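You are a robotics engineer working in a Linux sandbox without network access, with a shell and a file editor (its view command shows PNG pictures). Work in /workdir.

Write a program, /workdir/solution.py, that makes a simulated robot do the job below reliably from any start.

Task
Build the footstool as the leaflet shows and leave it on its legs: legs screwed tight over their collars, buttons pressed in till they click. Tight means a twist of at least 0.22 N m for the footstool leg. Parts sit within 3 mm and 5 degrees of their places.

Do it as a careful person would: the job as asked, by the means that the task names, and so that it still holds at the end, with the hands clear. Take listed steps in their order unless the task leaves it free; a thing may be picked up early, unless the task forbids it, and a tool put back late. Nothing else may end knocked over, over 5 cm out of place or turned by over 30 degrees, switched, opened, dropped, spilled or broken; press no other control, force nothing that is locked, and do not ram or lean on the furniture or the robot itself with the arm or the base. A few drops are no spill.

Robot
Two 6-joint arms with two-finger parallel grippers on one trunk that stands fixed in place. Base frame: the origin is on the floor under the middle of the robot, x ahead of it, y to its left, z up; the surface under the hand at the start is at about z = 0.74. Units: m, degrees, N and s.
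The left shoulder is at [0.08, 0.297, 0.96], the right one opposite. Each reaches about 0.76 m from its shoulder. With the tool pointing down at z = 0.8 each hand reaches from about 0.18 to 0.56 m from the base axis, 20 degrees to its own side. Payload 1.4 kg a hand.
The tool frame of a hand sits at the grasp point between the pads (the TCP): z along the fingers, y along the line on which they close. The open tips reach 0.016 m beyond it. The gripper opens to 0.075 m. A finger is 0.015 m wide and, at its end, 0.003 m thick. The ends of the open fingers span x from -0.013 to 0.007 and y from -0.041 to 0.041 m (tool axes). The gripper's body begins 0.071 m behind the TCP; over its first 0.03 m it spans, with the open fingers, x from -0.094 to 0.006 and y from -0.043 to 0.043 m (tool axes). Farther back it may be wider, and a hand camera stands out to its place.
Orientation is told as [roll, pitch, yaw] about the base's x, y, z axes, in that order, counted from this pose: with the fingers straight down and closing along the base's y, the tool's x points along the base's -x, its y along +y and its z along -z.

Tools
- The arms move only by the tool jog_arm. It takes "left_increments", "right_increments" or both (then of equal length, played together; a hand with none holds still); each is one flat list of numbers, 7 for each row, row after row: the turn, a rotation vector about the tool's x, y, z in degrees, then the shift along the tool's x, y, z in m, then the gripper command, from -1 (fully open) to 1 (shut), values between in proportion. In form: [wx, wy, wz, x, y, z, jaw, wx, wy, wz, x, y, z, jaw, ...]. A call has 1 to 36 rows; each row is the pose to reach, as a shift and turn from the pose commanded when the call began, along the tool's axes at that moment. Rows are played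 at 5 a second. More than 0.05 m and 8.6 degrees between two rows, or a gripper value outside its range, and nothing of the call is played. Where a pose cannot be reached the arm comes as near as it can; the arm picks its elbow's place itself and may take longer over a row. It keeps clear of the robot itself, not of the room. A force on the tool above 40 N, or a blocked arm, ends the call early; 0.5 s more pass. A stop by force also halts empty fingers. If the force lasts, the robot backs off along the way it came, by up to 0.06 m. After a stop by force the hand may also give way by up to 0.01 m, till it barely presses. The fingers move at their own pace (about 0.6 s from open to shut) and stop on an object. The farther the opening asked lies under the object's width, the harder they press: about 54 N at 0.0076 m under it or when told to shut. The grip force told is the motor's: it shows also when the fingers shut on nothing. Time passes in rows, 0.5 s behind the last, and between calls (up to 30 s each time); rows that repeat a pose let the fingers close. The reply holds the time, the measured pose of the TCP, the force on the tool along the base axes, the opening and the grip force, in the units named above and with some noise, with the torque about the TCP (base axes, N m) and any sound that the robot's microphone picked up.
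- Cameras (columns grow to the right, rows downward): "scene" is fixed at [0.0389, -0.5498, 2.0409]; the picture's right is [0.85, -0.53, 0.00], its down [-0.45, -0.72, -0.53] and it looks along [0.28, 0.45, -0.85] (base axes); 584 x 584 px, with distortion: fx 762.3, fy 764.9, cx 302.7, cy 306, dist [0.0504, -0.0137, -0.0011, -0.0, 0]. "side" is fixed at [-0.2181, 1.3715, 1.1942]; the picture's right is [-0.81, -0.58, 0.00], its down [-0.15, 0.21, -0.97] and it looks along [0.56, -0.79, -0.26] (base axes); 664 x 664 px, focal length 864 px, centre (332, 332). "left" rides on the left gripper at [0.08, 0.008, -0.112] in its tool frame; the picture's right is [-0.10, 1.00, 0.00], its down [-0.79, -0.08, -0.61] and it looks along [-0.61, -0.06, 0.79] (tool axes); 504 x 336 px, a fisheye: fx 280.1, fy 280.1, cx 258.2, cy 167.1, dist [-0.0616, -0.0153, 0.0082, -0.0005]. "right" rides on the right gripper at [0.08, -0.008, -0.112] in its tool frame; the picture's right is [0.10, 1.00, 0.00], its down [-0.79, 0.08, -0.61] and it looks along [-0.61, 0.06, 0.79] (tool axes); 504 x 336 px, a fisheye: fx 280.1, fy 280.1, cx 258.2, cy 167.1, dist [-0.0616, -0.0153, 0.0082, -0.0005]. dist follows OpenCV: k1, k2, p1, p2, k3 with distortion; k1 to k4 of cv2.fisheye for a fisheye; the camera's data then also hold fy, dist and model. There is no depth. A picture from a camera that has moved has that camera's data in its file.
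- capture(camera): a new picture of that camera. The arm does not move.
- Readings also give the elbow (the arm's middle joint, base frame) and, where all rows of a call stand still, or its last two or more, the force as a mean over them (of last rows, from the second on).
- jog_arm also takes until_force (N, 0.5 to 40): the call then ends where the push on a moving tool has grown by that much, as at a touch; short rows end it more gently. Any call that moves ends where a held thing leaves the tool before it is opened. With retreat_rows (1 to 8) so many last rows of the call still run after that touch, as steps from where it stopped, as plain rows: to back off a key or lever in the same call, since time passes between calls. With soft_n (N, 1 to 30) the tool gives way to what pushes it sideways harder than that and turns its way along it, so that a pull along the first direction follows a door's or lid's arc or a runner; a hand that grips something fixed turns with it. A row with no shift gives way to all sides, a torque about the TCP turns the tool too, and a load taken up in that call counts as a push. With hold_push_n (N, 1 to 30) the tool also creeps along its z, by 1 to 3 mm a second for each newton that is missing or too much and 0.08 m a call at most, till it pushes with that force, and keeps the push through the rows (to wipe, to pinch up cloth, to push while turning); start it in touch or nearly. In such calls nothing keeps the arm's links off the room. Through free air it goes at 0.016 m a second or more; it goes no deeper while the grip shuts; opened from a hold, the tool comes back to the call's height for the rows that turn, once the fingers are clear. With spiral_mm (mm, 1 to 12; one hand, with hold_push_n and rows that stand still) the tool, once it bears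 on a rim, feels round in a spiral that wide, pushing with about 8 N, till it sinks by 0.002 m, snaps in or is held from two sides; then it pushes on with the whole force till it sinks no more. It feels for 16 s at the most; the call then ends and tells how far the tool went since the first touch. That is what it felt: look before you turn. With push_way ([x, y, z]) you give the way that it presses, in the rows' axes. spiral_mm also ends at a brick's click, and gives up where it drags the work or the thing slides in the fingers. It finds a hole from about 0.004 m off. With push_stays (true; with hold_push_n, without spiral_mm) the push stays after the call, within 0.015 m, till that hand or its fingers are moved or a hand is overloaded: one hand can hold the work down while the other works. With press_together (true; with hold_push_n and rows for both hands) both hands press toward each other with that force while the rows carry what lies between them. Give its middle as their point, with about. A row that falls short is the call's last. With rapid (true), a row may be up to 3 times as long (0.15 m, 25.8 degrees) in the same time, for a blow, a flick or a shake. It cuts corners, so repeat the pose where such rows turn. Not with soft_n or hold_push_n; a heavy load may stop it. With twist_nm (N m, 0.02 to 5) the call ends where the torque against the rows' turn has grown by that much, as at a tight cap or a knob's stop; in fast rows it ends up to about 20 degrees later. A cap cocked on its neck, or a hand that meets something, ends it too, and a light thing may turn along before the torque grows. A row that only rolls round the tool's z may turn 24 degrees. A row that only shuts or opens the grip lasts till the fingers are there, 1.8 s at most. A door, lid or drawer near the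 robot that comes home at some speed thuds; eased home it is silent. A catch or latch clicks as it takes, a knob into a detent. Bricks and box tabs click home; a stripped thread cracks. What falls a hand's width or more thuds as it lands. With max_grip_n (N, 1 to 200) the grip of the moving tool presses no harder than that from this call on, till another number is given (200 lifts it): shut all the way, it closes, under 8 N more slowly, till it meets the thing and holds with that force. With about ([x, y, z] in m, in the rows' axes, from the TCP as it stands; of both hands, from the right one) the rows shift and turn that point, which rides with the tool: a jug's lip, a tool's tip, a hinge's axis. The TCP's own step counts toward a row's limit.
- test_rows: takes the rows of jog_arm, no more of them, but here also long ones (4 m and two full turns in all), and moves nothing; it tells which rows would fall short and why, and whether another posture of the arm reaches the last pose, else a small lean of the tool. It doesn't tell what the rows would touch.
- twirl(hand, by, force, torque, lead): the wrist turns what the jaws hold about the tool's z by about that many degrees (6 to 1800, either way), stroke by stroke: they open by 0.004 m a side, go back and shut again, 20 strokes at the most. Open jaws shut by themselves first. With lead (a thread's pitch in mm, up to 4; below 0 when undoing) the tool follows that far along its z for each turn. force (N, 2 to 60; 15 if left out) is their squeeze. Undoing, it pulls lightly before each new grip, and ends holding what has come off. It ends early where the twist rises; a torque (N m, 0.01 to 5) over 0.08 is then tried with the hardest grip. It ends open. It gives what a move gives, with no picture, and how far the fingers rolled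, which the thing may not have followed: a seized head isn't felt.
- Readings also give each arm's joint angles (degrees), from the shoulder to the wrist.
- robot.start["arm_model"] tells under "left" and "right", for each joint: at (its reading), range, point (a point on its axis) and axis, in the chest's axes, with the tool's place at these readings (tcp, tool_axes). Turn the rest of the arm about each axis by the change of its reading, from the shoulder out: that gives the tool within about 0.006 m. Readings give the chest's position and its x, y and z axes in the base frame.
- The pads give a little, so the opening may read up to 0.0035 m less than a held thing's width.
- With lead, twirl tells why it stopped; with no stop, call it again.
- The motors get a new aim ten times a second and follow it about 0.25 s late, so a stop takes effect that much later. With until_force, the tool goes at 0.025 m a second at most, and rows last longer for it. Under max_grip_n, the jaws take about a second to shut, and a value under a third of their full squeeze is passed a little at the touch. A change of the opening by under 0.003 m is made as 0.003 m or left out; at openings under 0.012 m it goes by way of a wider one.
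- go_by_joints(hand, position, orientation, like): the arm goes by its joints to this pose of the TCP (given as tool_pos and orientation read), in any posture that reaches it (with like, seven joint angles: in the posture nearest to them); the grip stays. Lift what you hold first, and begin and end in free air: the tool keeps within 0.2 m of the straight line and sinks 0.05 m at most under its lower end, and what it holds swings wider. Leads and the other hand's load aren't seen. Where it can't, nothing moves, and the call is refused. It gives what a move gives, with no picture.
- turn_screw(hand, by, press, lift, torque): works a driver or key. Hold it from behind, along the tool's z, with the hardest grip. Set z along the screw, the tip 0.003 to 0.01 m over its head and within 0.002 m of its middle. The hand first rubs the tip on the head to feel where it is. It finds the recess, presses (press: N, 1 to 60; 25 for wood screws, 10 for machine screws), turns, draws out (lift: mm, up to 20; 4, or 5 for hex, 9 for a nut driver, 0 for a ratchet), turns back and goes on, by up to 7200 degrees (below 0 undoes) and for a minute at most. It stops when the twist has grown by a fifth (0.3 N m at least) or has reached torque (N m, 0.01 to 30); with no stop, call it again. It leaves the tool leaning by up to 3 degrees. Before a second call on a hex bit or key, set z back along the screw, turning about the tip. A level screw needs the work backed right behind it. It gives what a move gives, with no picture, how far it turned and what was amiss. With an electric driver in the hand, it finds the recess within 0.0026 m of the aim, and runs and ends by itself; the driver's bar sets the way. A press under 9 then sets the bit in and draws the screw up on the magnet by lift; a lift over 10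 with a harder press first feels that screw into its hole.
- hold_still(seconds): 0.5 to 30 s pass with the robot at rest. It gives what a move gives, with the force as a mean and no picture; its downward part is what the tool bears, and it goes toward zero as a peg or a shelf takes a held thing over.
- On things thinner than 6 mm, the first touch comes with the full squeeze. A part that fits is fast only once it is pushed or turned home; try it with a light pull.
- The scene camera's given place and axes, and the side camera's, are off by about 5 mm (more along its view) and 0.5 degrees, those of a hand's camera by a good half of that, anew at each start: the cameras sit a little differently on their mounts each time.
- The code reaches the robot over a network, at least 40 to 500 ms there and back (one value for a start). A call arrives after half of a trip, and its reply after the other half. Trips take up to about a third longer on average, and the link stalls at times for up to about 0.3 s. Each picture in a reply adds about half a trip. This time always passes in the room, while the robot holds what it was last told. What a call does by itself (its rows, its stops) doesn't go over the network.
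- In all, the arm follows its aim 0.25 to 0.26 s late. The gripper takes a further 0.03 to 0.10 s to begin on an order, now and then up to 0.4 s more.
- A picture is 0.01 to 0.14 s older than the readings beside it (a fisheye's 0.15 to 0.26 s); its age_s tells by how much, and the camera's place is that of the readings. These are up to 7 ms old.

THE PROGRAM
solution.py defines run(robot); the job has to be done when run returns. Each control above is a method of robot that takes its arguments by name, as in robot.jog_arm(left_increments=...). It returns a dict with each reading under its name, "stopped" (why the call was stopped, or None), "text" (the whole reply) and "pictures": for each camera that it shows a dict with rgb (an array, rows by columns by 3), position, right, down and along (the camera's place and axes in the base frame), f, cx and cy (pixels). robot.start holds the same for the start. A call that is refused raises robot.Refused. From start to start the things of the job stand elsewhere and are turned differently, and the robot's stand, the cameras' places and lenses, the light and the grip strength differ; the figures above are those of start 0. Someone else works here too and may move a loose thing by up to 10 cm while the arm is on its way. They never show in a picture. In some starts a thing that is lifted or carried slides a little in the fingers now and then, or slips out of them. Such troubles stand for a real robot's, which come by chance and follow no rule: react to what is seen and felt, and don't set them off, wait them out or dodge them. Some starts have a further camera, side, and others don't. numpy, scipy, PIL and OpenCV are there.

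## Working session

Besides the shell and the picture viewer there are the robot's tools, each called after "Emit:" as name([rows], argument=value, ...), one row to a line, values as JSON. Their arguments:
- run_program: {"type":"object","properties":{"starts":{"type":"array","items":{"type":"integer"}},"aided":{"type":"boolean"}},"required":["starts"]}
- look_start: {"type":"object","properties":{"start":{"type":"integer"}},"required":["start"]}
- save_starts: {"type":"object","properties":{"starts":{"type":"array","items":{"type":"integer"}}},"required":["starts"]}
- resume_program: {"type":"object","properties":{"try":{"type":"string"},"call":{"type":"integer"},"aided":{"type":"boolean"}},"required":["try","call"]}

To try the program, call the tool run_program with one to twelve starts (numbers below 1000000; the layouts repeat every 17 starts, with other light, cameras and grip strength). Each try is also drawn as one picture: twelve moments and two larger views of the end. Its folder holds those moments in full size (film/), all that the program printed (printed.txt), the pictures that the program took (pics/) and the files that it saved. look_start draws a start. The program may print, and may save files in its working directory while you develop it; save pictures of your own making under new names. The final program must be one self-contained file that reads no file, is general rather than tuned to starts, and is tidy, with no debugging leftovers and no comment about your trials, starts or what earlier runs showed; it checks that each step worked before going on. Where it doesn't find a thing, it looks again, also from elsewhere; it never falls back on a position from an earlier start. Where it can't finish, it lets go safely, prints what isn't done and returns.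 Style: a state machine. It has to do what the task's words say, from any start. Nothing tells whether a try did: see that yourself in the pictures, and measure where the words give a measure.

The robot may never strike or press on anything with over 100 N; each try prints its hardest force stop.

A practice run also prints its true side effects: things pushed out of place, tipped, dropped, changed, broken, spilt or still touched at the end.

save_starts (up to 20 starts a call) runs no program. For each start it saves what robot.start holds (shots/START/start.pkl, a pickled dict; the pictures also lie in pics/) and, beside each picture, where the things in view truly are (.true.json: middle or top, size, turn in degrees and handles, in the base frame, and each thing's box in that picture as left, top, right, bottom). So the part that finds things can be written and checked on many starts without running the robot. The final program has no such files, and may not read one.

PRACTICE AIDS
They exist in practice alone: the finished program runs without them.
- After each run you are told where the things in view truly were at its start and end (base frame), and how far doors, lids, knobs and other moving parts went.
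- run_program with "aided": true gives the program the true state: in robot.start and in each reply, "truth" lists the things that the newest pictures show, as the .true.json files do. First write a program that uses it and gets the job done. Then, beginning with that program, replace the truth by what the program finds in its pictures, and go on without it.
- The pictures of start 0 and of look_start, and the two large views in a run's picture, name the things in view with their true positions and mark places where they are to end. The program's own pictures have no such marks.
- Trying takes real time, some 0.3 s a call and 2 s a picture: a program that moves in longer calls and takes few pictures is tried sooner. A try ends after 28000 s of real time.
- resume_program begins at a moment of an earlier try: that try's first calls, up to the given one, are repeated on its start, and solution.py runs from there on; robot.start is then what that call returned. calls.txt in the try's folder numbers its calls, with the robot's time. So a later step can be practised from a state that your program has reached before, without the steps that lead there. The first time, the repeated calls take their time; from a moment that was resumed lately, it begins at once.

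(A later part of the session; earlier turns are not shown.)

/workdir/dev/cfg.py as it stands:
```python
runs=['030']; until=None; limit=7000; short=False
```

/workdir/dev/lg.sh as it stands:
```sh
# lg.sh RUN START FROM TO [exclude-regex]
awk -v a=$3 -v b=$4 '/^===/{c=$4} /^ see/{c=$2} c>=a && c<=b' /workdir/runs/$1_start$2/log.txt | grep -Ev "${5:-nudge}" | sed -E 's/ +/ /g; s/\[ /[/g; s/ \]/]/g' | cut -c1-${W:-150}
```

```bash
cd /workdir/dev; cat src/50_plan.py src/55_scout.py
```

```text
# ---------------------------------------------------------------- keeping clear

# Balls that fill the robot's parts, in mm: x, y, z, radius. A finger's y counts from its inner face.
FINGER_BALLS = np.array([
    [-5.5, 1.7, -14.4, 1.7], [0, 1.7, -14.4, 1.7], [5.5, 1.7, -14.4, 1.7], [-5, 2.5, -4, 2.5], [3, 2.5, -4, 2.5],
    [11, 2.5, -4, 2.5], [-4, 3.3, 5, 3.3], [7, 3.3, 5, 3.3], [18, 3.3, 5, 3.3], [-3, 4.5, 16, 4.5],
    [11, 4.5, 16, 4.5], [25, 4.5, 16, 4.5], [0, 7, 29, 7], [15, 7, 29, 7], [30, 7, 29, 7],
    [3, 10, 44, 10], [21, 10, 44, 10], [40, 10, 46, 10], [4, 13, 61, 13], [27, 13, 62, 13],
    [50, 13, 63, 13], [70, 10, 66, 10], [87, 7, 69, 7]]) * MM
HAND_BALLS = np.vstack([
    np.c_[grid([8, 44, 80], [-30, 0, 30], [86]), np.full(9, 17)],
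    [[44, 0, 120, 38], [44, 0, 166, 42], [-5, 0, 128, 12], [-28, 0, 126, 10], [-50, 0, 124, 10],
     [-70, 0, 122, 12], [-87, 8, 120, 19], [-87, -8, 120, 19]]]) * MM
LINK_BALLS = (
    (1, np.array([[0, 0, z, 50] for z in (70, 135, 200, 264)]) * MM),
    (2, np.array([[x, 0, 60, 42] for x in (20, 65, 110, 155, 200, 245)]) * MM),
    (3, np.array([[62, 0, -74, 40], [40, 0, -30, 35]]) * MM))
LINK_COUNT = sum(len(balls) for _, balls in LINK_BALLS)
PLATFORM = Shape("platform", None, [block([-0.3, 0.169], both(0.45), [0.808, 0.866])], [np.zeros((0, 10))])
PARKED = {side: np.array([70 * sign, -10, 22, -20, 0, 0]) * DEG for side, sign in SIDE.items()}
SWEEP = np.array([0.5, 0.4, 0.3, 0.2, 0.15, 0.1])
FAR = 0.06


def arm_balls(arm, postures, opening):
    """Middles of the balls that fill the arm, for each posture, and their radii; fingers first."""
    T, places, _, links = chain(arm.side, postures)
    finger = FINGER_BALLS + [0, opening / 2, 0, 0]
    groups = [(T[:, :3, :3], T[:, :3, 3], np.vstack([finger, finger * [1, -1, 1, 1], HAND_BALLS]))]
    groups += [(links[:, j], places[:, j], balls) for j, balls in LINK_BALLS]
    middles = [balls[:, :3] @ R.transpose(0, 2, 1) + p[:, None] for R, p, balls in groups]
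    return carry(arm.errors.stand(), np.hstack(middles)), np.concatenate([g[2][:, 3] for g in groups])


def room_around(middles, radii, bodies):
    """For each set of balls, how near it comes to any of the bodies; FAR at most."""
    room = np.full(middles.shape[:2], FAR)
    radii = np.broadcast_to(radii, room.shape)
    low, high = middles.min(1) - radii.max() - FAR, middles.max(1) + radii.max() + FAR
    for shape, T in bodies:
        corners = carry(T, shape.corners)
        least, most = corners.min(0), corners.max(0)
        sets = np.flatnonzero(np.all((low < most) & (high > least), 1))
        if len(sets):
            apart = np.maximum(least - middles[sets], middles[sets] - most).max(-1) - radii[sets]
            i, j = np.nonzero(apart < room[sets])
            i = sets[i]
            room[i, j] = np.minimum(room[i, j], shape.distance(carry(inv(T), middles[i, j])) - radii[i, j])
    return room.min(1)


def from_segment(points, a, b):
    share = np.clip(np.sum((points - a) * (b - a), -1) / (norm(b - a) ** 2 + 1e-12), 0, 1)
    return norm(points - a - share[..., None] * (b - a))


def ways_off(arm, T):
    """Straight ways by which a hand may leave a pose, the more natural ones first."""
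    inward, ahead, back = unit((ROOT[arm.side] - T[:3, 3]) * [1, 1, 0]), T[:3, 0], T[:3, 2]
    return unit(np.array([Z, Z + back, back, Z + inward, back - ahead, back + ahead, 0.2 * Z - ahead]))


class Space:
    """The room that one arm has, with everything else standing still."""

    def __init__(self, world, arm, but=(), alone=False):
        self.arm, self.other, self.burden = arm, None, (arm.burden, arm.burden_at)
        self.bodies = world.bodies(*but, *(part for item in (arm, *but) for part in world.family(item))) + world.fixtures
        if not alone:
            other = next(a for a in world.arms if a is not arm)
            self.other = arm_balls(other, other.posture[None], other.opening)
        self.load = np.vstack([np.zeros((0, 3))] + [carry(inv(arm.pose) @ part.pose, part.shape.skin)
                                                    for part in world.family(arm)])
        # The pad is carried nearly level, or its weight turns it in the fingers.
        self.up = arm.held.local[:3, 2] if arm.held and arm.held.shape is PAD else None

    def room(self, postures, opening, load=True):
        """How near the arm, and what it carries, comes to anything in each posture."""
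        reached = self.arm.room(postures, *self.burden * load) > 1.5 * DEG
        if load and self.up is not None:
            tilts = np.arccos(self.arm.hand_at(np.vstack([postures, self.arm.posture]))[:, 2, :3] @ (0.9999 * self.up))
            reached &= tilts[:-1] < max(tilts[-1], 20 * DEG) + 4 * DEG
        room = np.full(len(postures), -1.0)
        if reached.any():
            middles, radii = arm_balls(self.arm, postures[reached], opening)
            apart = middles[..., 2] - TABLE
            if load and len(self.load):
                T = self.arm.hand_at(postures[reached])
                points = self.load @ T[:, :3, :3].transpose(0, 2, 1) + T[:, None, :3, 3]
                own = [(cdist(a, b[-LINK_COUNT:]) - radii[-LINK_COUNT:]).min(1) for a, b in zip(points, middles)]
                apart = np.hstack([np.minimum(points[..., 2] - TABLE, np.add(own, 0.017)), apart])
                middles, radii = np.hstack([points, middles]), np.r_[np.zeros(len(self.load)), radii]
            for end in (ROOT[self.arm.side] - 0.09 * Z, middles[:, 3 - LINK_COUNT, None]):
                own = from_segment(middles[:, :-LINK_COUNT], ROOT[self.arm.side], end) - 0.06
                apart[:, :-LINK_COUNT] = np.minimum(apart[:, :-LINK_COUNT], own)
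            if self.other:
                between = cdist(middles.reshape(-1, 3), self.other[0][0]) - self.other[1] - 0.015
                apart = np.minimum(apart, between.min(1).reshape(apart.shape))
            room[reached] = np.minimum(room_around(middles, radii, self.bodies), (apart - radii).min(1))
        return room

    def way_off(self, T, by, opening):
        """The pose this far from a given one whose straight way leaves the most room."""
        ways = by * ways_off(self.arm, T)
        rooms = [self.room(self.arm.reach(shifted(T, np.linspace(0.2, 1, 5)[:, None] * way)), opening) for way in ways]
        best = np.argmax([room.min() + 0.2 * room.mean() - 0.7 * MM * i for i, room in enumerate(rooms)])
        if rooms[best].min() > -1:
            return shifted(T, ways[best])
        return self.way_off(T, by / 2, opening) if by > 0.015 else T

    def snag(self, a, b, opening, caution):
        """Where the way by the joints fails to keep its distance, if anywhere; less is asked near an end that has less."""
        postures = np.linspace(a, b, int(np.abs(b - a) @ SWEEP / 0.02) + 3)
        places, room = forward(self.arm.side, postures)[:, :3, 3], self.room(postures, opening)
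        asked = (room[[0, -1]] - 3 * MM + 0.15 * cdist(places, places[[0, -1]])).min(1)
        spare = room - np.minimum(asked, caution * np.minimum(asked, 0.022))
        return postures[spare.argmin()] if spare.min() < 0 else None

    def leads(self, posture, opening):
        """Postures by way of which the arm may get clear from this one."""
        arm, T = self.arm, self.arm.hand_at(posture)
        leads = np.vstack([arm.reach(shifted(T, by * ways_off(arm, T))) for by in (0.04, 0.08, 0.13)]
                          + [posture - np.eye(6)[1] * raised * DEG for raised in (12, 24, 40)])
        return leads[self.room(leads, opening) > np.clip(0.7 * self.room(posture[None], opening), 0, 0.022)]

    def waypoints(self, start, goal, opening, dice):
        """Free postures round about the straight way and above it."""
        arm, count = self.arm, 600
        shares = dice.choice([0, 0, 0.25, 0.5, 0.75, 1, 1], (count, 6))
        nodes = start + np.where(dice.random((count, 6)) < 0.7, shares[:, :1], shares) * (goal - start)
        nodes[::5, 1:] += dice.random((count // 5, 1)) * (PARKED[arm.side] - nodes[::5])[:, 1:]
        nodes += dice.uniform(0.1, 1.2, (count, 1)) * dice.normal([0, -14, -15, 0, 0, 0], [20, 20, 20, 25, 10, 20], (count, 6)) * DEG
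        if len(self.load):
            T = arm.hand_at(nodes)
            if self.up is not None:
                T[:, :3, :3] = Rotation.from_rotvec(cross(T[:, :3, :3] @ self.up, 0.9 * Z)).as_matrix() @ T[:, :3, :3]
            lowest = (T[:, 2, :3] @ self.load.T).min(1) + T[:, 2, 3]
            nodes = arm.reach(shifted(T, np.maximum(TABLE + dice.uniform(0.04, 0.11, count) - lowest, 0)[:, None] * Z))
        return nodes[self.room(nodes, opening) > 0.026][:130]

    def route(self, start, goal, opening):
        """Postures that lead to the goal without touching anything, with narrower margins if need be."""
        zero = self.arm.errors.values[Errors.ZERO]
        start = np.clip(start, JOINT_LOW + zero + 4 * DEG, JOINT_HIGH + zero - 2 * DEG)
        if self.snag(start, goal, opening, 1) is None:
            return [goal]
        dice = np.random.default_rng(0)
        ends = np.vstack([start, goal, self.leads(start, opening), self.leads(goal, opening)])
        for caution in (1, 0.5):
            way = self.shortest(np.vstack([ends, self.waypoints(start, goal, opening, dice)]), opening, caution)
            if way:
                return way
        raise Trouble(f"the {self.arm.side} arm finds no free way")

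    def shortest(self, nodes, opening, caution):
        """A free way from the first posture to the second by the others. Legs that pass near a snag are shunned."""
        places, points = forward(self.arm.side, nodes)[:, :3, 3] * [1, 1, 1.6], nodes * SWEEP
        lengths = cdist(places, places) + 0.12 * cdist(nodes, nodes) + 0.03
        untested = np.ones(lengths.shape, bool)
        for _ in range(200):
            before = dijkstra(lengths, indices=0, return_predecessors=True)[1]
            way = [1]
            while way[0] > 0:
                way.insert(0, before[way[0]])
            if way[0] < 0:
                break
            for a, b in zip(way, way[1:]):
                snag = self.snag(nodes[a], nodes[b], opening, caution) if untested[a, b] else None
                untested[a, b] = False
                if snag is not None:
                    lengths[a, b] = lengths[b, a] = np.inf
                    lengths += 0.3 * untested * np.exp(-(from_segment(snag * SWEEP, points, points[:, None]) / 0.07) ** 2)
                    break
            else:
                return list(nodes[way[1:]])
        return None


# ---------------------------------------------------------------- looking around

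# Hand poses from which the whole table is seen: x, y, z, roll, pitch, yaw.
LOOKOUTS = {
    "right": [(0.32, -0.12, 0.97, 0, 0, 15), (0.42, -0.02, 0.95, -10, -5, 80), (0.5, -0.16, 0.96, 8, -25, 15),
              (0.42, -0.1, 0.96, 14, 5, -65), (0.4, -0.33, 0.97, 6, -3, -90), (0.25, -0.35, 0.98, 5, 8, 0),
              (0.42, -0.45, 0.96, -12, 5, 75), (0.49, -0.27, 0.95, -22, 0, 90)],
    "left": [(0.32, 0.08, 0.97, 0, 0, -25), (0.4, 0, 0.95, 8, 0, -85), (0.49, 0.1, 0.96, -8, -25, -35),
             (0.41, 0.36, 0.98, 12, 8, -95), (0.25, 0.33, 0.98, -5, 8, -5), (0.43, 0.16, 0.96, -14, 5, 70),
             (0.4, 0.46, 0.98, -8, -5, 85), (0.28, 0.58, 0.98, 12, 0, 10)]}
ALL_ROUND = rz(np.arange(0, 360, 15) * DEG)
NUDGED = np.r_[MM, MM, 0, 0, 0, 0.5 * DEG]
SETTLED = np.r_[1.5 * MM, 1.5 * MM, 0.5 * MM, 0.2 * DEG, 0.2 * DEG, 0.7 * DEG]
SLID = np.r_[[MM] * 3, [2 * DEG] * 3]


def lookouts(arm):
    return [pose(row[:3], Rotation.from_euler("xyz", row[3:], degrees=True).as_matrix())
            for row in LOOKOUTS[arm.side]]


def stiff(arm, T, *burden):
    """A cost for hand poses near the joints' limits; infinite out of reach."""
    room = arm.room(arm.reach(T), *burden)
    return np.where(room > 1.6 * DEG, np.exp(-np.abs(room) / (10 * DEG)) + 6 * ramp(room, 6 * DEG, 0), np.inf)


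class Scout:
    """Moves the hands about and keeps the world up to date with what their cameras show."""

    def __init__(self, robot):
        self.arms = [Arm(robot, side) for side in LOOKOUTS]
        self.world = World(self.arms)
        self.dice = np.random.default_rng(0)
        self.last_known, self.homes = [], {}
        self.troubles, self.setbacks = (Trouble, ValueError, robot.Refused), 0

    def survey(self):
        """Look over the table from well above it; learn the arms' errors and find the parts."""
        world, views = self.world, []
        self.arms[1].swing(PARKED[self.arms[1].side], jaw=OPEN)
        for arm in self.arms:
            own = []
            for T in lookouts(arm):
                arm.swing(inverse(arm.side, T), jaw=OPEN)
                own.append(arm.look())
            arm.swing(PARKED[arm.side])
            find_mount(arm, own)
            world.enter(arm.errors)
            views += own
        calibrate(world.belief, views)
        search = Search(world, views)
        search.find_table()
        for shapes in ((FRAME, RACK), (FRAME, RACK, PAD, SLAT, LEG)):
            search.find(*shapes, least=0.62)
            for view in views:
                world.observe(view)
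        search.find_fixtures()
        search.find_all()

    def look(self, arm, *wanted):
        """Take a picture. Tells whether it shows the wanted parts, if need be a little off their places."""
        world = self.world
        self.view = arm.look()
        before = keep_view(self, arm)  # DEV
        for holder in self.arms:
            if holder.held:
                world.doubt(holder.held, 0.25 * SLID)
        world.observe(self.view)
        for part in wanted:
            if part in self.view.missed:
                world.doubt(part, 5 * (NUDGED if part.bearer is None else SLID))
                world.match(self.view, part)
        log_view(self, arm, before)  # DEV
        return self.view.seen.keys() >= set(wanted)

    def park(self, arm):
        if norm(arm.posture - PARKED[arm.side]) > 12 * DEG:
            self.go(arm, PARKED[arm.side])

    def go(self, arm, posture, opening=None, **options):
        if arm.room(posture) <= 1.5 * DEG:
            raise Trouble(f"the {arm.side} arm cannot reach its goal")
        route = Space(self.world, arm).route(arm.posture, posture, max(arm.opening, opening or 0))
        arm.swing(*route, jaw=opening, pace=arm.pace(), **options)

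    def travel(self, arm, T, opening=None, **options):
        """Take a hand to a pose by a free way; the other arm, if idle, gets out of the way first."""
        for other in self.arms:
            if other is not arm and not other.held:
                self.park(other)
        self.go(arm, arm.reach(T), opening, **options)

    def rise(self, arm, by):
        arm.glide(Space(self.world, arm).way_off(arm.pose, by, arm.opening))

    def vantage(self, point, distance, earlier=(), slant=0.0):
        """A hand and a free pose from which its camera sees a point, unlike the earlier poses."""
        R = np.vstack([ALL_ROUND @ ry(pitch * DEG) for pitch in (10, -10, -30, -45, -60, -75)])
        T = np.vstack([pose(point + (distance + more) * R[:, :, 2], R) for more in (0, 0.05, 0.1, 0.16)])
        costs = 1.5 * (lean(T) - slant) ** 2 + 10 * norm(T[:, :3, 3] - point) + 0.2 * self.dice.random(len(T))
        for other in earlier:
            costs += 2 * ramp(norm((T - other) @ [-0.08, 0, 0.112, 1]), 0.16, 0)
        options = []
        for arm in (arm for arm in self.arms if not arm.held):
            postures = arm.reach(T)
            space = Space(self.world, arm, alone=not any(a.held for a in self.arms))
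            free = space.room(postures, OPEN) > 0.03
            total = np.where(free, costs + stiff(arm, T) + 0.25 * norm(postures - arm.posture), np.inf)
            options.append((total.min(), arm, T[total.argmin()]))
        cost, arm, T = min(options, key=lambda option: option[0])
        if not np.isfinite(cost):
            raise Trouble(f"no hand can look at {np.round(point, 2)}")
        return arm, T

    def is_there(self, arm, part):
        """Look at a part. A button does not stand out on the pad; it is there unless its hole shows."""
        return self.look(arm, part) or part in self.world.fitted(BUTTON) and part not in self.view.missed

    def make_sure(self, arm, part):
        if not self.is_there(arm, part):
            self.lose(part)
            raise Trouble(f"the {part} is not where it should be")

    def inspect(self, part, distance):
        arm, T = self.vantage(part.place, distance)
        self.travel(arm, T, OPEN)
        self.make_sure(arm, part)

    def lose(self, part):
        print("lost sight of the", part)
        self.last_known.append(part.place * [1, 1, 0] + TABLE * Z)
        self.world.lose(part)

    def search_poses(self):
        """Where to look from: round the places where things were lost, then over the whole table."""
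        for point in self.last_known[::-1]:
            earlier = []
            for _ in range(3):
                arm, T = self.vantage(point, 0.22, earlier)
                earlier.append(T)
                yield arm, T
        for arm in self.arms:
            for T in lookouts(arm):
                T = moved(T, self.dice.normal(0, 1, 6) * [0.02, 0.03, 0, 0.05, 0.05, 0.1])
                if Space(self.world, arm, alone=True).room(arm.reach(T[None]), OPEN)[0] > 0.03:
                    yield arm, T

    def search(self, *shapes):
        """Look until no part of these shapes is missing, or there is nowhere left to look from."""
        views = []
        for arm, T in self.search_poses():
            self.travel(arm, T, OPEN)
            self.look(arm)
            views.append(self.view)
            self.world.find_seated(self.view)
            if len(views) > 1:
                Search(self.world, views[-5:], LIES + ODD_LIES).find_all(max(0.68, 0.9 - 0.04 * len(views)))
            if not any(map(self.world.missing, shapes)):
                break
        self.last_known = []
```

```bash
cd /workdir/dev; cat src/35_search.py src/70_turn.py; cat looks.py
```

```text
# ---------------------------------------------------------------- finding things

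CELL = 0.003
CHART = grid(0.08 + CELL * np.arange(312), -0.75 + CELL * np.arange(600), [TABLE]).reshape(312, 600, 3)
ASKEW = np.r_[[4 * MM] * 3, [12 * DEG] * 3]


class Lie:
    """A way for a part to lie on the table or on another, with the levels at which its cross-sections are looked for."""

    def __init__(self, shape, tilt, height, levels, headings=(0,), spread=RESTING, axis=1, on=None):
        self.shape, self.tilt, self.levels, self.spread = shape, tilt, levels, spread
        self.on = on or (COLLAR if shape is BUTTON else None)
        self.poses = pose(height * Z, rz(np.array(headings) * DEG) @ turn(axis, tilt * DEG))

    def stencil(self, T, level):
        """Weights that are high where a colour fills the cross-section and not what surrounds it."""
        half = int((self.shape.radius + 0.012) / CELL)
        steps = CELL * np.arange(-half, half + 1)
        inside = self.shape.distance(carry(inv(T), grid(steps, steps, [level]))) < -0.5 * MM
        inside = np.uint8(inside.reshape(len(steps), -1))
        around = cv2.dilate(inside, disc(9)) - cv2.dilate(inside, disc(3))
        return np.float32(inside / inside.sum() - around / around.sum())


HALF_TURN, FULL_TURN = np.arange(0, 180, 5), np.arange(0, 360, 8)
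TOPPLED = Lie(BUTTON, 45, 0.0135, [0.0135], np.arange(0, 360, 45), RESTING * [1, 1, 3, 12, 12, 6])
UPTURNED = Lie(BUTTON, 180, 0.004, [0.004], spread=RESTING * [1, 1, 3, 30, 30, 1])
FALLEN = Lie(LEG, 93.3, 0.0162, [0.016], FULL_TURN, RESTING * [1, 1, 2, 4, 4, 2])
LIES = (Lie(FRAME, 180, FRAME_HALF, [0.02], HALF_TURN),
        Lie(STOOL, 0, 0.1505, [0.158], HALF_TURN),
        Lie(STOOL, 180, FRAME_HALF, [0.02, 0.1], HALF_TURN),
        Lie(STOOL, 86.1, 0.1006, [0.02, 0.1, 0.175], FULL_TURN, axis=0),
        Lie(STOOL, 86.1, 0.1405, [0.02, 0.14, 0.255], FULL_TURN),
        Lie(FOOTSTOOL, 0, 0.1855, [0.2], HALF_TURN),
        Lie(PAD, 0, 0.0325, [0.045], HALF_TURN),
        Lie(RACK, 0, 0.009, [0.014], HALF_TURN),
        Lie(SLAT, 0, 0.0055, [0.008], HALF_TURN),
        Lie(LEG, 0, 0.065, [0.012, 0.06, 0.12]),
        FALLEN,
        Lie(COLLAR, 0, 0.004, [0.006]),
        Lie(BUTTON, 0, 0.018, [0.018]),
        Lie(BUTTON, 0, 0.026, [0.026]),
        TOPPLED,
        Lie(BUTTON, 90, 0.013, [0.013], np.arange(0, 360, 30), RESTING * [1, 1, 3, 12, 12, 5]),
        UPTURNED,
        Lie(BUTTON, 0, 0.024, [0.024], spread=ASKEW))
# After a fall a part may also lie on another or lean against it.
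ODD_LIES = (Lie(SLAT, 0, 0.0605, [0.063], HALF_TURN, RESTING * [1, 1, 8, 12, 12, 1], on=PAD),
            Lie(PAD, 0, 0.192, [0.205], HALF_TURN, ASKEW * [1, 1, 1, 0.3, 0.3, 0.3], on=STOOL),
            Lie(SLAT, 0, 0.168, [0.17], HALF_TURN, ASKEW / 2),
            *(Lie(SLAT, tilt, height, [height], FULL_TURN, ASKEW, axis=0) for tilt, height in ((12, 0.022), (30, 0.045))),
            *(Lie(LEG, tilt, height, [height], FULL_TURN, ASKEW)
              for tilt, height in ((77, 0.034), (110, 0.034), (93.3, 0.04), (60, 0.05), (127, 0.049))),
            Lie(COLLAR, 0, 0.029, [0.031], spread=ASKEW, on=FRAME),
            Lie(COLLAR, 0, 0.018, [0.02], spread=ASKEW, on=RACK),
            Lie(BUTTON, 45, 0.0315, [0.0315], np.arange(0, 360, 45), ASKEW, on=RACK))


def prism(outline, low, high, up=Z):
    """A body that rises from the convex hull of points on the table."""
    corners = cv2.convexHull(np.float32(outline[:, :2]))
    corners = np.pad(cv2.approxPolyDP(corners, 0.004, True)[:, 0], ((0, 0), (0, 1)))
    normals, corners = cross(np.roll(corners, -1, 0) - corners, up), corners + low * Z
    return Solid(np.vstack([corners, corners + (high - low) * up]), np.vstack([normals, Z, -Z]))


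def obstacle(solid):
    return Shape("obstacle", None, [solid], [np.zeros((0, 10))]), np.eye(4)


class Search:
    """Finds things by laying pictures over one another, as if seen from above."""

    def __init__(self, world, views, lies=LIES):
        self.world, self.views, self.lies = world, views, lies

    def spread_out(self, level):
        """For each view, the pixels of the chart's cells at a level, and how well it sees them."""
        coarse = cv2.resize(CHART, None, fx=0.25, fy=0.25) + level * Z
        for view in self.views:
            data = np.dstack([view.project(coarse), norm(coarse - view.pose[:3, 3])])
            data = cv2.resize(np.float32(data), None, fx=4, fy=4)
            pixels, distance = data[..., :2], data[..., 2]
            yield view, pixels, view.free(pixels) * (distance < 0.65) * (0.3 / distance) ** 2

    def covered(self, view, but):
        """The pixels that known parts account for."""
        mask = np.zeros_like(view.gripper)
        for part in set(self.world.parts) - set(but):
            for solid in part.shape.solids:
                corners = carry(part.pose, solid.corners)
                pixels = view.project((corners + corners[:, None]).reshape(-1, 3) / 2 if len(corners) < 9 else corners)
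                if view.inside(pixels, -80).any():
                    cv2.fillConvexPoly(mask, cv2.convexHull(np.int32(pixels.round())), 1)
        return cv2.dilate(mask, disc(5))

    def layer(self, colour, level, covered):
        total, weights = 0.02, 0.1
        for view, pixels, weight in self.spread_out(level):
            weight = weight * (sample(covered[view], pixels, cv2.INTER_NEAREST) == 0)
            total = total + weight * (view.shows("warm", pixels) + view.shows(colour, pixels)) / 2
            weights = weights + weight
        return np.float32(total / weights)

    def bare_table(self):
        votes = sum((weight > 0) * view.shows("table", pixels) for view, pixels, weight in self.spread_out(0))
        bare = cv2.morphologyEx(np.uint8(votes > 0.9), cv2.MORPH_OPEN, disc(5))
        _, labels, stats, _ = cv2.connectedComponentsWithStats(bare)
        return bare, labels == 1 + stats[1:, cv2.CC_STAT_AREA].argmax()

    def find_table(self):
        self.world.table = prism(CHART[self.bare_table()[1]], 0, 2)

    def find_fixtures(self):
        """What else covers a good piece of the table is the leaflet, which leans back. It is kept clear of."""
        cells = CHART.reshape(-1, 3)
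        unknown = (self.bare_table()[0].ravel() == 0) & (self.world.table.distance(cells) < 0)
        for shape, T in self.world.bodies():
            unknown[unknown] = shape.distance(carry(inv(T), cells[unknown])) > 0.02
        unknown = cv2.morphologyEx(np.uint8(unknown.reshape(CHART.shape[:2])), cv2.MORPH_OPEN, np.ones((19, 19)))
        count, labels = cv2.connectedComponents(unknown)
        for label in range(1, count):
            solid = prism(CHART[labels == label], TABLE, TABLE + 0.3, Z + 0.3 * X)
            if all(solid.distance(part.place) > 0 for part in self.world.parts):
                self.world.fixtures.append(obstacle(solid))

    def confirm(self, shape, T, spread):
        """Fit a part that is thought to lie here to the views that show it best. Gives its match and pose."""
        others = self.world.bodies()
        ranks = []
        for view in self.views:
            distance = norm(T[:3, 3] - view.pose[:3, 3])
            if distance < 0.6 + shape.radius and view.inside(view.project(T[:3, 3]), -1000 * shape.radius):
                share = Trace(view, shape, T, others).share
                ranks += [(share / distance, view)] * int(share > 0.3)
        P, own, matches = np.diag(spread ** 2), np.diag(np.repeat([1.0 * MM, 0.3 * DEG], 3) ** 2), []
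        for _, view in sorted(ranks, key=lambda rank: -rank[0])[:4]:
            trace = Trace(view, shape, T, others)
            if trace.fit(P + own):
                H = trace.rows
                S = H @ (P + own) @ H.T + np.eye(6)
                gain = np.linalg.solve(S, H @ P).T
                T, P = moved(T, gain @ trace.misfit), P - gain @ H @ P
                trace.match -= 0.005 * trace.misfit @ np.linalg.solve(S, trace.misfit)
            matches.append(trace.match)
        return (sum(matches) + 0.15) / (len(matches) + 0.3) * (len(matches) > 1 or spread[2] < MM), T

    def is_free(self, shape, T, overlap=np.inf):
        """Whether a part could be here: on the table, and not within something else."""
        bodies = self.world.bodies() + self.world.fixtures
        return self.world.table.distance(T[:3, 3]) < 0 and all(
            other.distance(carry(inv(at), T[:3, 3])) > (7 * MM if other is shape else -MM)
            and other.distance(carry(inv(at) @ T, shape.solids[0].corners)).min() > -overlap for other, at in bodies)

    def spots(self, lie):
        """The poses in which a part may lie this way, by the colours alone, a few for each spot."""
        shape, covered = lie.shape, {view: self.covered(view, self.world.of(lie.on)) for view in self.views}
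        layers = [self.layer(shape.colour, level, covered) for level in lie.levels]
        merit, which = np.zeros(CHART.shape[:2]), np.zeros(CHART.shape[:2], int)
        for i, T in enumerate([pose(lie.poses[0, :3, 3])] if shape is BUTTON else lie.poses):
            fill = np.mean([cv2.filter2D(layer, -1, lie.stencil(T, level))
                            for layer, level in zip(layers, lie.levels)], 0)
            merit, which = np.maximum(merit, fill), np.where(fill > merit, i, which)
        for _ in range(self.world.missing(shape) + 8):
            cell = np.unravel_index(merit.argmax(), merit.shape)
            if merit[cell] > 0.22:
                yield shifted(lie.poses if shape is BUTTON else lie.poses[[which[cell]]], CHART[cell])
            cv2.circle(merit, (int(cell[1]), int(cell[0])), int(min(0.03, shape.radius) / CELL), 0, -1)

    def find(self, *shapes, least):
        """Enter the parts of these shapes that are missing from the world and show in the views."""
        found, fits = [], []

        def take(match, lie, T):
            if match > least and self.world.missing(lie.shape) and self.is_free(lie.shape, T, 2.5 * MM + lie.spread[2]):
                print("  find", lie.shape.name, "tilt %d" % (lean(T) / DEG), T[:3, 3] / MM, "match %.2f" % match)  # DEV
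                found.append(self.world.add(lie.shape, T, lie.spread))

        for shape in shapes:
            for lie in (lie for lie in self.lies if lie.shape is shape and self.world.missing(shape)):
                for guesses in self.spots(lie):
                    if self.world.missing(shape) and self.is_free(shape, guesses[0]):
                        match, T = max((self.confirm(shape, T, lie.spread) for T in guesses), key=lambda fit: fit[0])
                        fits.append((match - 0.04 * (lie.spread is not RESTING), lie, T))
                        if fits[-1][0] > 0.85:
                            take(*fits.pop())
        for fit in sorted(fits, key=lambda fit: -fit[0]):
            take(*fit)
        return found

    def find_all(self, least=0.68):
        return [part for shapes in ((FRAME, STOOL, FOOTSTOOL, PAD, RACK), (LEG, SLAT), (BUTTON, COLLAR),
                                   (LEG, COLLAR, BUTTON))
                for part in self.find(*shapes, least=least)]


# ---------------------------------------------------------------- moving the frame and turning it over

ON_ITS_SIDE = 86.1 * DEG


def stretch(T, points, side="left"):
    """How far an arm has to reach for these points of a part, for each pose of it."""
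    places = points @ np.swapaxes(T[..., :3, :3], -1, -2) + T[..., None, :3, 3]
    return norm((places - ROOT[side])[..., :2])


class Siting:
    """Finds where to set the frame or the stool down next, and how to hold it on the way."""

    def __init__(self, handler, part):
        self.handler, self.world, self.part = handler, handler.world, part
        self.grasps = GRASPS[part.shape]
        self.start, self.pad_holds = handler.holds(part, part.pose), None
        self.top_only, self.edge_only, self.bottom_only = (
            dict.fromkeys(handler.arms, np.where(GRASPS[STOOL].all.back[:, :1] @ side > 0.5, 0, np.inf))
            for side in (Z, Y, -Z))

    def stands(self, roll):
        """Free poses on the table with this roll, and a cost for how crowded and hard to reach each is."""
        cells, steps = CHART[::4, ::4], 4 * CELL * np.arange(-22, 23)
        taken = np.float64(self.world.table.distance(cells) > 0)
        for shape, T in self.world.bodies(self.part, *self.world.family(self.part)) + self.world.fixtures:
            under = prism(carry(T, shape.corners), 0, 2).distance(cells) < 6 * MM
            taken += under * max(1, 40 / (1 + under.sum()))
        poses, costs = [], []
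        for R in rz(np.arange(0, 360 if roll % np.pi else 180, 7.5) * DEG) @ rx(roll):
            corners = self.part.shape.corners @ R.T
            apart = prism(corners, -1, 1).distance(grid(steps, steps, [0])).reshape(len(steps), -1)
            cost = cv2.filter2D(taken, -1, 100.0 * (apart < 0.012) + 0.01 * ramp(apart, 0.06, 0.015))[::2, ::2]
            poses.append(pose(cells[::2, ::2][cost < 3] - corners[:, 2].min() * Z, R))
            costs.append(cost[cost < 3])
        poses, costs = np.vstack(poses), np.concatenate(costs)
        costs += self.reach_costs(poses, self.grasps, self.start, "put")
        return poses[np.isfinite(costs)], costs[np.isfinite(costs)]

    def grasp_costs(self, arm, poses, grasps, rows, aim):
        """What each way to hold a part costs at each of these poses of one roll, by the joints' limits alone."""
        costs = np.full((len(rows), len(poses)), np.inf)
        for row, turn in np.ndindex(grasps.all.open.shape[:2]):
            grasp = grasps.all.pick((row, turn))
            if len(poses) and np.isfinite(rows[row]) and (poses[0] @ grasp.open)[2, 3] > poses[0, 2, 3] - 0.04:
                stages = ([poses @ (inv(poses[0]) @ T) for T in hands] for hands in grasps.stages(grasp, poses[0], aim))
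                costs[row] = np.minimum(costs[row], grasps.strain(arm, grasp, *stages))
        return costs + (rows + grasps.costs / 2)[:, None]

    def reach_costs(self, poses, grasps, start, aim):
        """For each of these poses, what the best grasp costs there and at the start."""
        return np.min([self.grasp_costs(arm, poses, grasps, costs.min(1), aim) for arm, costs in start.items()], (0, 1))

    def eventual_holds(self):
        """For each arm, what each way to hold the part costs, if need be after setting it down elsewhere."""
        poses, costs = self.stands(0.0)
        some, detour = np.argsort(costs)[:3000:6], np.full(len(self.grasps.costs), 7.0)
        later = {arm: self.grasp_costs(arm, poses[some], self.grasps, detour, "taken") + costs[some] for arm in self.start}
        return {arm: np.hstack([self.start[arm], later[arm]]).min(1, keepdims=True) for arm in self.start}

    def choose(self, poses, costs, outlook, count):
        """Weigh so many unlike poses, the likeliest first. Gives the best move for which there is a way."""
        moves = []
        for _ in range(4 * count):
            if len(moves) < count and np.isfinite(costs).any():
                T = poses[costs.argmin()]
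                move = self.handler.link(self.part, self.start, self.handler.holds(self.part, T, "put", self.start))
                if np.isfinite(move.cost):
                    move = move._replace(cost=move.cost + costs.min() / 2 + outlook(T), stop=T)
                moves += [move] * bool(np.isfinite(move.cost))
                costs[norm((poses - T) @ [0.2, 0, 0, 1]) + norm((poses - T) @ [-0.2, 0, 0, 1]) < 0.06] = np.inf
        self.moves = moves  # DEV
        return next(filter(self.has_way, sorted(moves, key=lambda move: move.cost)[:8]), Move(np.inf))

    def has_way(self, move):
        grasps, space = self.grasps, Space(self.world, move.arm, [self.part], alone=True)
        space.load = carry(inv(move.grasp.shut), self.part.shape.skin)
        space.burden = grasps.weight, carry(inv(move.grasp.shut), grasps.centre)
        turned = move.grasp.at(grasps.turns)
        last = turned.pick(grasps.cramped(space, turned, move.stop, "put").argmin())
        ends = grasps.stages(move.grasp, self.part.pose, "taken")[1][1], grasps.stages(last, move.stop, "put")[1][1]
        try:
            space.route(*move.arm.reach(np.array(ends)), move.width)
        except Trouble:
            return False
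        return True

    def for_screwing(self):
        """A move of the bare frame to where its bolts and, later, a rail are within easy reach, if that is worth it."""
        def strain(poses):
            out = stretch(poses, BOLTS)
            later = np.max([self.reach_costs(poses @ pose(R=rz(by)), GRASPS[STOOL], self.bottom_only, "taken")
                            for by in both(8 * DEG)], 0)
            return np.sum(1.5 * ramp(out, 0.44, 0.6) + 2 * ramp(out, 0.3, 0.2), -1) + np.minimum(later, 8)

        poses, costs = self.stands(np.pi)
        move = self.choose(poses, costs + strain(poses), lambda T: strain(T[None])[0], 5)
        gain = move.cost < np.inf and strain(self.part.pose[None]) - strain(move.stop[None])
        return move if gain > 0.65 else None

    def on_its_side(self):
        """A move that lays the stool on its side, so that a hand gets at the edge of its upper rail."""
        def by_the_edge(T):
            return 2 * least(self.handler.holds(self.part, T, among=self.edge_only))

        poses, costs = self.stands(ON_ITS_SIDE)
        move = self.choose(poses, costs + self.reach_costs(poses, self.grasps, self.edge_only, "taken"), by_the_edge, 40)
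        return move if np.isfinite(move.cost) else None

    def on_its_legs(self, pad, anyhow=False):
        """A move that stands the stool where the rest of the job is easiest, if that is worth it or asked for anyhow."""
        def outlook(T):
            return min(self.rest_of_job(T), np.inf if upright else 12 + least(self.handler.holds(self.part, T, among=self.top_only)))

        upright = lean(self.part.pose) < 3 * DEG
        self.pad_holds = Siting(self.handler, pad).eventual_holds()
        as_it_is = self.rest_of_job(self.part.pose) if upright and not anyhow else np.inf
        if as_it_is < 7:
            return None
        poses, costs = self.stands(0.0)
        padding = self.reach_costs(poses @ shifted(SEATS[PAD][0], 0.024 * Z), GRASPS[PAD], self.pad_holds, "fitted")
        costs[anyhow & (np.abs(poses[:, :3, 0] @ self.part.pose[:3, 0]) > 0.98)] = np.inf
        move = self.choose(poses, costs + self.buttoning(poses) + np.minimum(padding, 20), outlook, 40)
        return move if move.cost < np.inf and (not upright or self.rest_of_job(move.stop) + 3 < as_it_is) else None

    def for_fitting(self, goal):
        """A move of the pad to where a hand can take it on to its seat, if that is better than going there directly."""
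        def onward(T):
            return handler.link(self.part, handler.holds(self.part, T, among=end), end).cost

        handler = self.handler
        end = handler.fits(self.part, goal)
        direct = handler.link(self.part, self.start, end).cost
        if direct < 18:
            return None
        poses, costs = self.stands(0.0)
        move = self.choose(poses, costs + self.reach_costs(poses, self.grasps, end, "taken"), onward, 12)
        return move if move.cost < direct else None

    def buttoning(self, T):
        """A cost for poses of the stool with far-off button holes, or with buttons close by its legs."""
        out = np.minimum(stretch(T, PAD.holes), stretch(T, PAD.holes, "right") + 0.03)
        buttons = np.array([button.pose[:, 3] for button in self.world.of(BUTTON)]).reshape(-1, 4)
        beside = (np.abs(inv(T) @ buttons.T)[..., :2, :] - [[0.15], [0.11]]).max(-2)
        return (np.sum(0.6 * ramp(out, 0.46, 0.6) + 5 * ramp(out, 0.6, 0.64) + ramp(out, 0.27, 0.2), -1)
                + np.sum(3 * ramp(beside, 0.1, 0.02) ** 2, -1))

    def rest_of_job(self, T):
        """What it costs to fit the remaining parts with the stool at this pose."""
        handler, total = self.handler, self.buttoning(T)
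        now, self.part.local = self.part.local, T
        self.detail = [total]  # DEV
        for slat in [slat for slat in self.world.of(SLAT) if slat.bearer is None]:
            start = handler.holds(slat, slat.pose)
            total += np.mean([min(handler.link(slat, start, end).cost, min(least(start), 8) + min(least(end), 30) + RELAY_COST)
                              for end in (handler.fits(slat, T @ seat) for seat in SEATS[SLAT])])
            self.detail.append(total)  # DEV
        for pad in self.world.of(PAD):
            end = handler.fits(pad, T @ SEATS[PAD][0])
            directly = handler.link(pad, handler.holds(pad, pad.pose, among=end), end).cost
            total += min(directly, max(least({arm: self.pad_holds[arm] + end[arm] for arm in end}) + 2, 16), 50)
            self.detail.append(total)  # DEV
        self.part.local = now
        return total
exec(open('/workdir/dev/jobs.py').read())
def looks(run,k,states):
    st=None;prev=''
    for l in open('/workdir/runs/%s_start%d/log.txt'%(run,k)):
        if l.startswith('==='): st=l.split()[1]
        if st in states and l.startswith(' see'): yield int(l.split()[1]),prev,l
        prev=l
def look_job(run,k,n): return revive('/workdir/runs/%s_start%d/look%03d.pkl'%(run,k,n))
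```

```bash
cd /workdir/dev; cat jobs.py | head -60; cat t_dev.py | head -150; cat ed.py
```

```text
# post-survey jobs of all 17 layouts
import sys,os; sys.path.insert(0,'/workdir/dev')
os.chdir('/tmp')
exec(open('/workdir/dev/lib.py').read()); exec(open('/workdir/dev/t_dev.py').read()); print=builtins.print
def job_of(k,legs=False):
    j=load('/workdir/dev/jobs/%d.pkl'%k); w=j.world
    w.fixtures[1:]=[obstacle(prism(s.corners,TABLE,TABLE+.3,Z+.3*X)) for s,_ in w.fixtures[1:]]
    if legs:
        for sh in (COLLAR,LEG):
            for p,s in zip(w.of(sh),SEATS[sh]): w.put(p,j.frame,j.frame.pose@s,SEATED); p.fast=True
        w.unite(j.frame,STOOL)
    return j
def plan_view(j,extra=(),hands=(),z=330):
    im=np.full((int(.85*z),int(1.45*z),3),255,np.uint8)
    def px(P): return np.int32(np.c_[(.9-P[:,1])*z,(.88-P[:,0])*z])
    def body(sh,T,c,t=1):
        for s in sh.solids: cv2.polylines(im,[cv2.convexHull(px(carry(T,s.corners)))],True,c,t)
    cv2.polylines(im,[cv2.convexHull(px(j.world.table.corners))],True,(200,150,100))
    for sh,T in j.world.bodies()+j.world.fixtures: body(sh,T,(0,0,0) if sh not in (FRAME,LEG,COLLAR) else (170,170,170))
    for sh,T,c in extra: body(sh,T,c)
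    for T,c in hands: cv2.arrowedLine(im,*map(tuple,px(carry(T,[.166*Z,0*Z]))),c,2,tipLength=.2); cv2.circle(im,tuple(px(carry(T,[[-.08,0,.112]]))[0]),3,c,-1)
    for r in ROOT.values(): cv2.circle(im,tuple(px(r[None])[0]),6,(0,0,0))
    return im
def sheet(ims,cols=4):
    ims=list(ims)
    while len(ims)%cols: ims.append(ims[0]*0)
    cv2.imwrite('/workdir/view/a.png',np.vstack([np.hstack(ims[i:i+cols]) for i in range(0,len(ims),cols)]))


# ---- DEV helpers
import pickle, time, glob, builtins, traceback
np.set_printoptions(precision=2,suppress=True,linewidth=190)
U6=np.repeat([MM,DEG],3)
LOG=open('log.txt','w')
def print(*a,**k):
    builtins.print(*a,file=LOG,flush=True)
class Rec:
    def __init__(s,r,n=0): s.r=r; s.n=n; s.start=r.start; s.Refused=r.Refused; s.truth=r.start.get('truth'); s.t=r.start.get('time',0)
    def __getattr__(s,n):
        def f(**k):
            s.n+=1
            x=getattr(s.r,n)(**k); s.truth=x.get('truth',s.truth); s.t=x.get('time',s.t); return x
        return f
def dump(obj,path):
    names={id(v):k for k,v in globals().items() if (isinstance(v,type) and v.__module__==__name__) or isinstance(v,(Shape,np.ndarray))}
    class P(pickle.Pickler):
        def persistent_id(s,o): return 'ROBOT' if isinstance(o,Rec) or getattr(o,'__name__','')=='Refused' else names.get(id(o))
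    with open(path,'wb') as f: P(f,4).dump(obj)
class OldMove:
    def __new__(c,*a): return Move(*a) if len(a)==6 else Move(np.inf)
def load(path,robot=None):
    class U(pickle.Unpickler):
        def persistent_load(s,k): return robot if k=='ROBOT' else OldMove if k=='Move' else globals()[k]
    Part.turned=0.0; Part.presses=0
    x=U(open(path,'rb')).load(); w=(x[0] if isinstance(x,tuple) else x).world
    w.kit={**KIT,**getattr(w,'kit',{})}; w.__dict__.setdefault('stranded',[])
    j=x[0] if isinstance(x,tuple) else x
    for k,v in dict(homes={},setbacks=0).items(): j.__dict__.setdefault(k,v)
    j.troubles=(Trouble,ValueError,robot.Refused if robot else FloatingPointError)
    return x
class Halt(Exception): pass
CFG=dict(until=None,limit=1e9)
def checkpoint(job,state):
    r=job.arms[0].robot; r.hold_still(seconds=.5); v=job.__dict__.pop('view',None)
    dump((job,state),'state_%d_%.1f.pkl'%(r.n,r.t)); job.view=v
    print('=== %s call %d t %.0f cpu %.0f'%(state,r.n,r.t,time.process_time()))
    CFG['last']=(state,r.n,r.t)
    if state==CFG['until'] or time.time()-CFG['t0']>CFG['limit']: raise Halt
def keep_view(job,a):
    v=job.view; s,c=v.smooth,v.colours; v.smooth=v.colours=None
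    dump(job,'look%03d.pkl'%a.robot.n); v.smooth,v.colours=s,c
    return a.pose
def revive(path):
    job=load(path); v=job.view; v.traces={}; v.locate(); v.smooth=cv2.GaussianBlur(np.float32(v.rgb),(0,0),0.7)
    v.colours=colour_maps(np.log(v.smooth+4),np.median(v.arm.greys[-12:],0)); return job
def log_view(job,a,before):
    v=job.view; n=a.robot.n
    print(' see',n,a.side[0],gap(before,a.pose)[:3]/MM,' '.join('%s%s:%.2f/%.0f'%('' if t.ok else '!',p.shape.name.split()[-1][:3],t.match,getattr(t,'surprise',-1)) for p,t in v.traces.items() if not t.ok or t.surprise>25 or p is a.held))
    z=2; im=cv2.resize(np.clip(v.rgb*min(2.2,200/np.percentile(v.rgb,97)),0,255).astype(np.uint8),None,fx=z,fy=z,interpolation=cv2.INTER_CUBIC)
    for p,t in v.traces.items():
        if len(t.points):
            for u in v.project(carry(p.pose,t.points)): cv2.circle(im,tuple(np.round(((u+.5)*z-.5)*16).astype(int)),10,(0,255,0) if t.ok else (255,0,0),-1,cv2.LINE_AA,4)
    cv2.imwrite('o%03d.jpg'%n,im[...,::-1],[cv2.IMWRITE_JPEG_QUALITY,90])
def true_of(robot,name):
    return [t for t in getattr(robot,'truth',None) or [] if name in t['name']]
def true_gap(s):
    a,b=true_of(s.arm.robot,'pad'),true_of(s.arm.robot,'frame')
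    return 'true %s yaw %.0f tilt %s'%((np.array(a[0]['centre'])-b[0]['centre'])*1000,wrap(a[0]['yaw']-b[0]['yaw'],180),a[0].get('tilt')) if a and b else ''
def true_button(arm):
    p=true_of(arm.robot,'pad'); bs=[b for b in true_of(arm.robot,'button') if 'rack' not in b['name'] and norm(np.subtract(b['centre'],arm.pose[:3,3]))<.075]
    if not p or not bs: return ''
    b=min(bs,key=lambda b:norm(np.subtract(b['centre'],arm.pose[:3,3]))); h=carry(pose(np.add(p[0]['centre'],.005*Z),rz(p[0]['yaw']*DEG)),PAD.holes); d=b['centre']-h
    return 'TRUE %s tilt %s'%(np.round(d[norm(d).argmin()]*1000),b['tilt'])
def shortcut():
    # no collars, one stroke a leg
    SEATS[COLLAR]=SEATS[COLLAR][:0]
    up=[shifted(s,-0.0038*Z) for s in SEATS[LEG]]
    STOOL.__init__('stool',FRAME,[(LEG,s) for s in up]); FOOTSTOOL.__init__('footstool',PAD,[(sh,inv(SEATS[PAD][0])@T) for sh,T in STOOL.pieces])
    old=Screwing.stroke
    def stroke(s):
        old(s); s.leg.fast=s.leg.turned>190*DEG
    Screwing.stroke=stroke
def begin(robot):
    CFG['t0']=time.time(); exec(open('/workdir/dev/cfg.py').read(),CFG)
    if CFG.get('short'): shortcut()
    if not robot.start.get('time'): return Job(Rec(robot)),'survey'
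    F=[f for r in CFG['runs'] for f in glob.glob('/workdir/runs/%s*/state_*.pkl'%r)]
    F=[f for f in F if abs(float(f[:-4].split('_')[-1])-robot.start['time'])<3]
    def off(f): return abs(float(f[:-4].split('_')[-1])-robot.start['time'])*.001+sum(norm(np.subtract(a.reply[a.side+'_tool_pos'],robot.start[a.side+'_tool_pos'])) for a in load(f)[0].arms)
    f=min(F,key=off); builtins.print('resumed',f,'%.4f'%off(f))
    return load(f,Rec(robot,int(f.split('_')[-2])))
def run(robot):
    job,state=begin(robot)
    try: globals().get('experiment',lambda j,s:j.run(s))(job,state)
    except Halt: pass
    except Exception: print(traceback.format_exc()); builtins.print(traceback.format_exc()[-600:])
    builtins.print('ended',CFG.get('last'),'t',job.arms[0].robot.t,'real %.0f cpu %.0f'%(time.time()-CFG['t0'],time.process_time()))
import glob
def rep(n,a,b,count=1):
    p=glob.glob('/workdir/dev/src/%s*'%n)[0] if n[0].isdigit() else '/workdir/dev/'+n
    s=open(p).read(); assert a in s,(n,a); assert count!=1 or s.count(a)==1,(n,a,'twice'); open(p,'w').write(s.replace(a,b))
def cut(n,a,b,new):
    p=glob.glob('/workdir/dev/src/%s*'%n)[0] if n[0].isdigit() else '/workdir/dev/'+n
    s=open(p).read(); i=s.index(a); j=s.index(b,i+1) if b else len(s); open(p,'w').write(s[:i]+new+s[j:])
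```

```bash
cd /workdir/dev; W=200 bash lg.sh 030 19 880 950 | cut -c1-220 | head -70
```

```text
 see 880 l [0.45 0.42 0.46] 
released [-0.21 -0.11 -0.01 0.01 0.11 0.1] 
=== slats call 881 t 1491 cpu 72
=== pad call 882 t 1492 cpu 72
fetch pad at [0.457, 0.719, 0.773] left cost 3.6 pitch 72 False
 see 885 l [1.19 -0.57 1.24] 
grasp miss [2.37 -5.16 -0.03]
grip 0.045 52.4
lifted [22.23 21.65 54.78 -2.1 17.04 1.74] [1.3 3.1 -5.7] 0.045 0.0447
 see 894 l [-0.48 0.14 -0.54] pad:0.62/2
slid 0.6216216216216216 0.8444444444444444 [-8.33 22.83 -2.94 7.07 3.91 -4.57] 0.0447
seen [22.32 16.33 30.32 -3.56 25.39 -2.16]
pad: as it sits in the hand, the pad at [0.479, 0.735, 0.803] cannot be brought to [0.51 0.35 0.95]
=== pad call 895 t 1514 cpu 73
recover: as it sits in the hand, the pad at [0.481, 0.738, 0.829] cannot be brought to [0.46 0.72 0.77]
recover: as it sits in the hand, the pad at [0.481, 0.739, 0.851] cannot be brought to [0.46 0.72 0.77]
lost sight of the pad at [0.49, 0.736, 0.759]
 see 924 l [-0. -0.12 -0.] 
 see 926 l [-0.16 -0.2 -0.33] 
 find pad tilt 0 [473.51 723.83 772.62] match 0.83
fetch pad at [0.474, 0.724, 0.773] left cost 4.3 pitch 72 False
 see 928 l [0.04 0.32 0.26] 
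grasp miss [0.91 -2.52 1.74]
grip 0.045 52.1
lifted [22.4 18.88 57.95 -3.37 17.39 1.08] [0.9 4.1 -5.8] 0.045 0.0448
 see 939 l [-0.04 0.01 -0.07] pad:0.65/1
slid 0.6486486486486487 0.5531914893617021 [-9.44 15.86 -0.35 4.27 6.79 -2.77] 0.0448
seen [23.65 10.83 41.27 -4.94 22.24 -5.74]
 see 942 l [0.07 0.2 0.9] pad:0.57/1
slid 0.5652173913043478 0.6363636363636364 [-15.96 26.41 7.25 9.89 6.4 -5.23] 0.0447
pad [-7.37 -11.92 40.08 3.89 7.07 -0.49] [2.4 2.5 -6.7] true [-7. 2. 109.] yaw 3 tilt 7
 see 943 r [0.61 -0.44 -0.17] !pad:0.43/-1
pad [-7.28 -11.89 40.04 3.89 7.07 -0.49] [2.4 2.5 -6.7] true [-7. 2. 109.] yaw 3 tilt 7
 see 947 l [0.15 -0.62 0.12] pad:0.59/4
slid 0.5918367346938775 0.5918367346938775 [-22.28 18.64 10.14 16.47 4.93 -1.29] 0.0447
pad [-3.06 -4.61 30.49 -2.22 12.54 0.95] [2.3 2.5 -7.] true [1. 15. 90.] yaw 4 tilt 11
 see 948 r [-0.01 0.36 0.2] !pad:0.19/-1
pad [-3.04 -4.6 30.49 -2.22 12.54 0.95] [2.3 2.5 -7.] true [1. 15. 90.] yaw 4 tilt 11
pad [-1.3 -0.59 1.58 3.07 10.69 -1.32] [-1.5 -3.8 0.3] true [4. 18. 63.] yaw 1 tilt 9
pad [-1.3 -0.59 1.58 3.07 10.69 -1.32] [-1.5 -3.8 0.3] true [4. 18. 63.] yaw 1 tilt 9
pad [-1.3 -0.59 1.58 3.07 10.69 -1.32] [-1.5 -3.8 0.3] true [4. 18. 63.] yaw 1 tilt 9
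pad [-1.3 -0.59 1.58 3.07 10.69 -1.32] [-1.5 -3.8 0.3] true [4. 18. 63.] yaw 1 tilt 9
pad [-1.3 -0.59 1.58 3.07 10.69 -1.32] [-1.5 -3.8 0.3] true [4. 18. 63.] yaw 1 tilt 9
```

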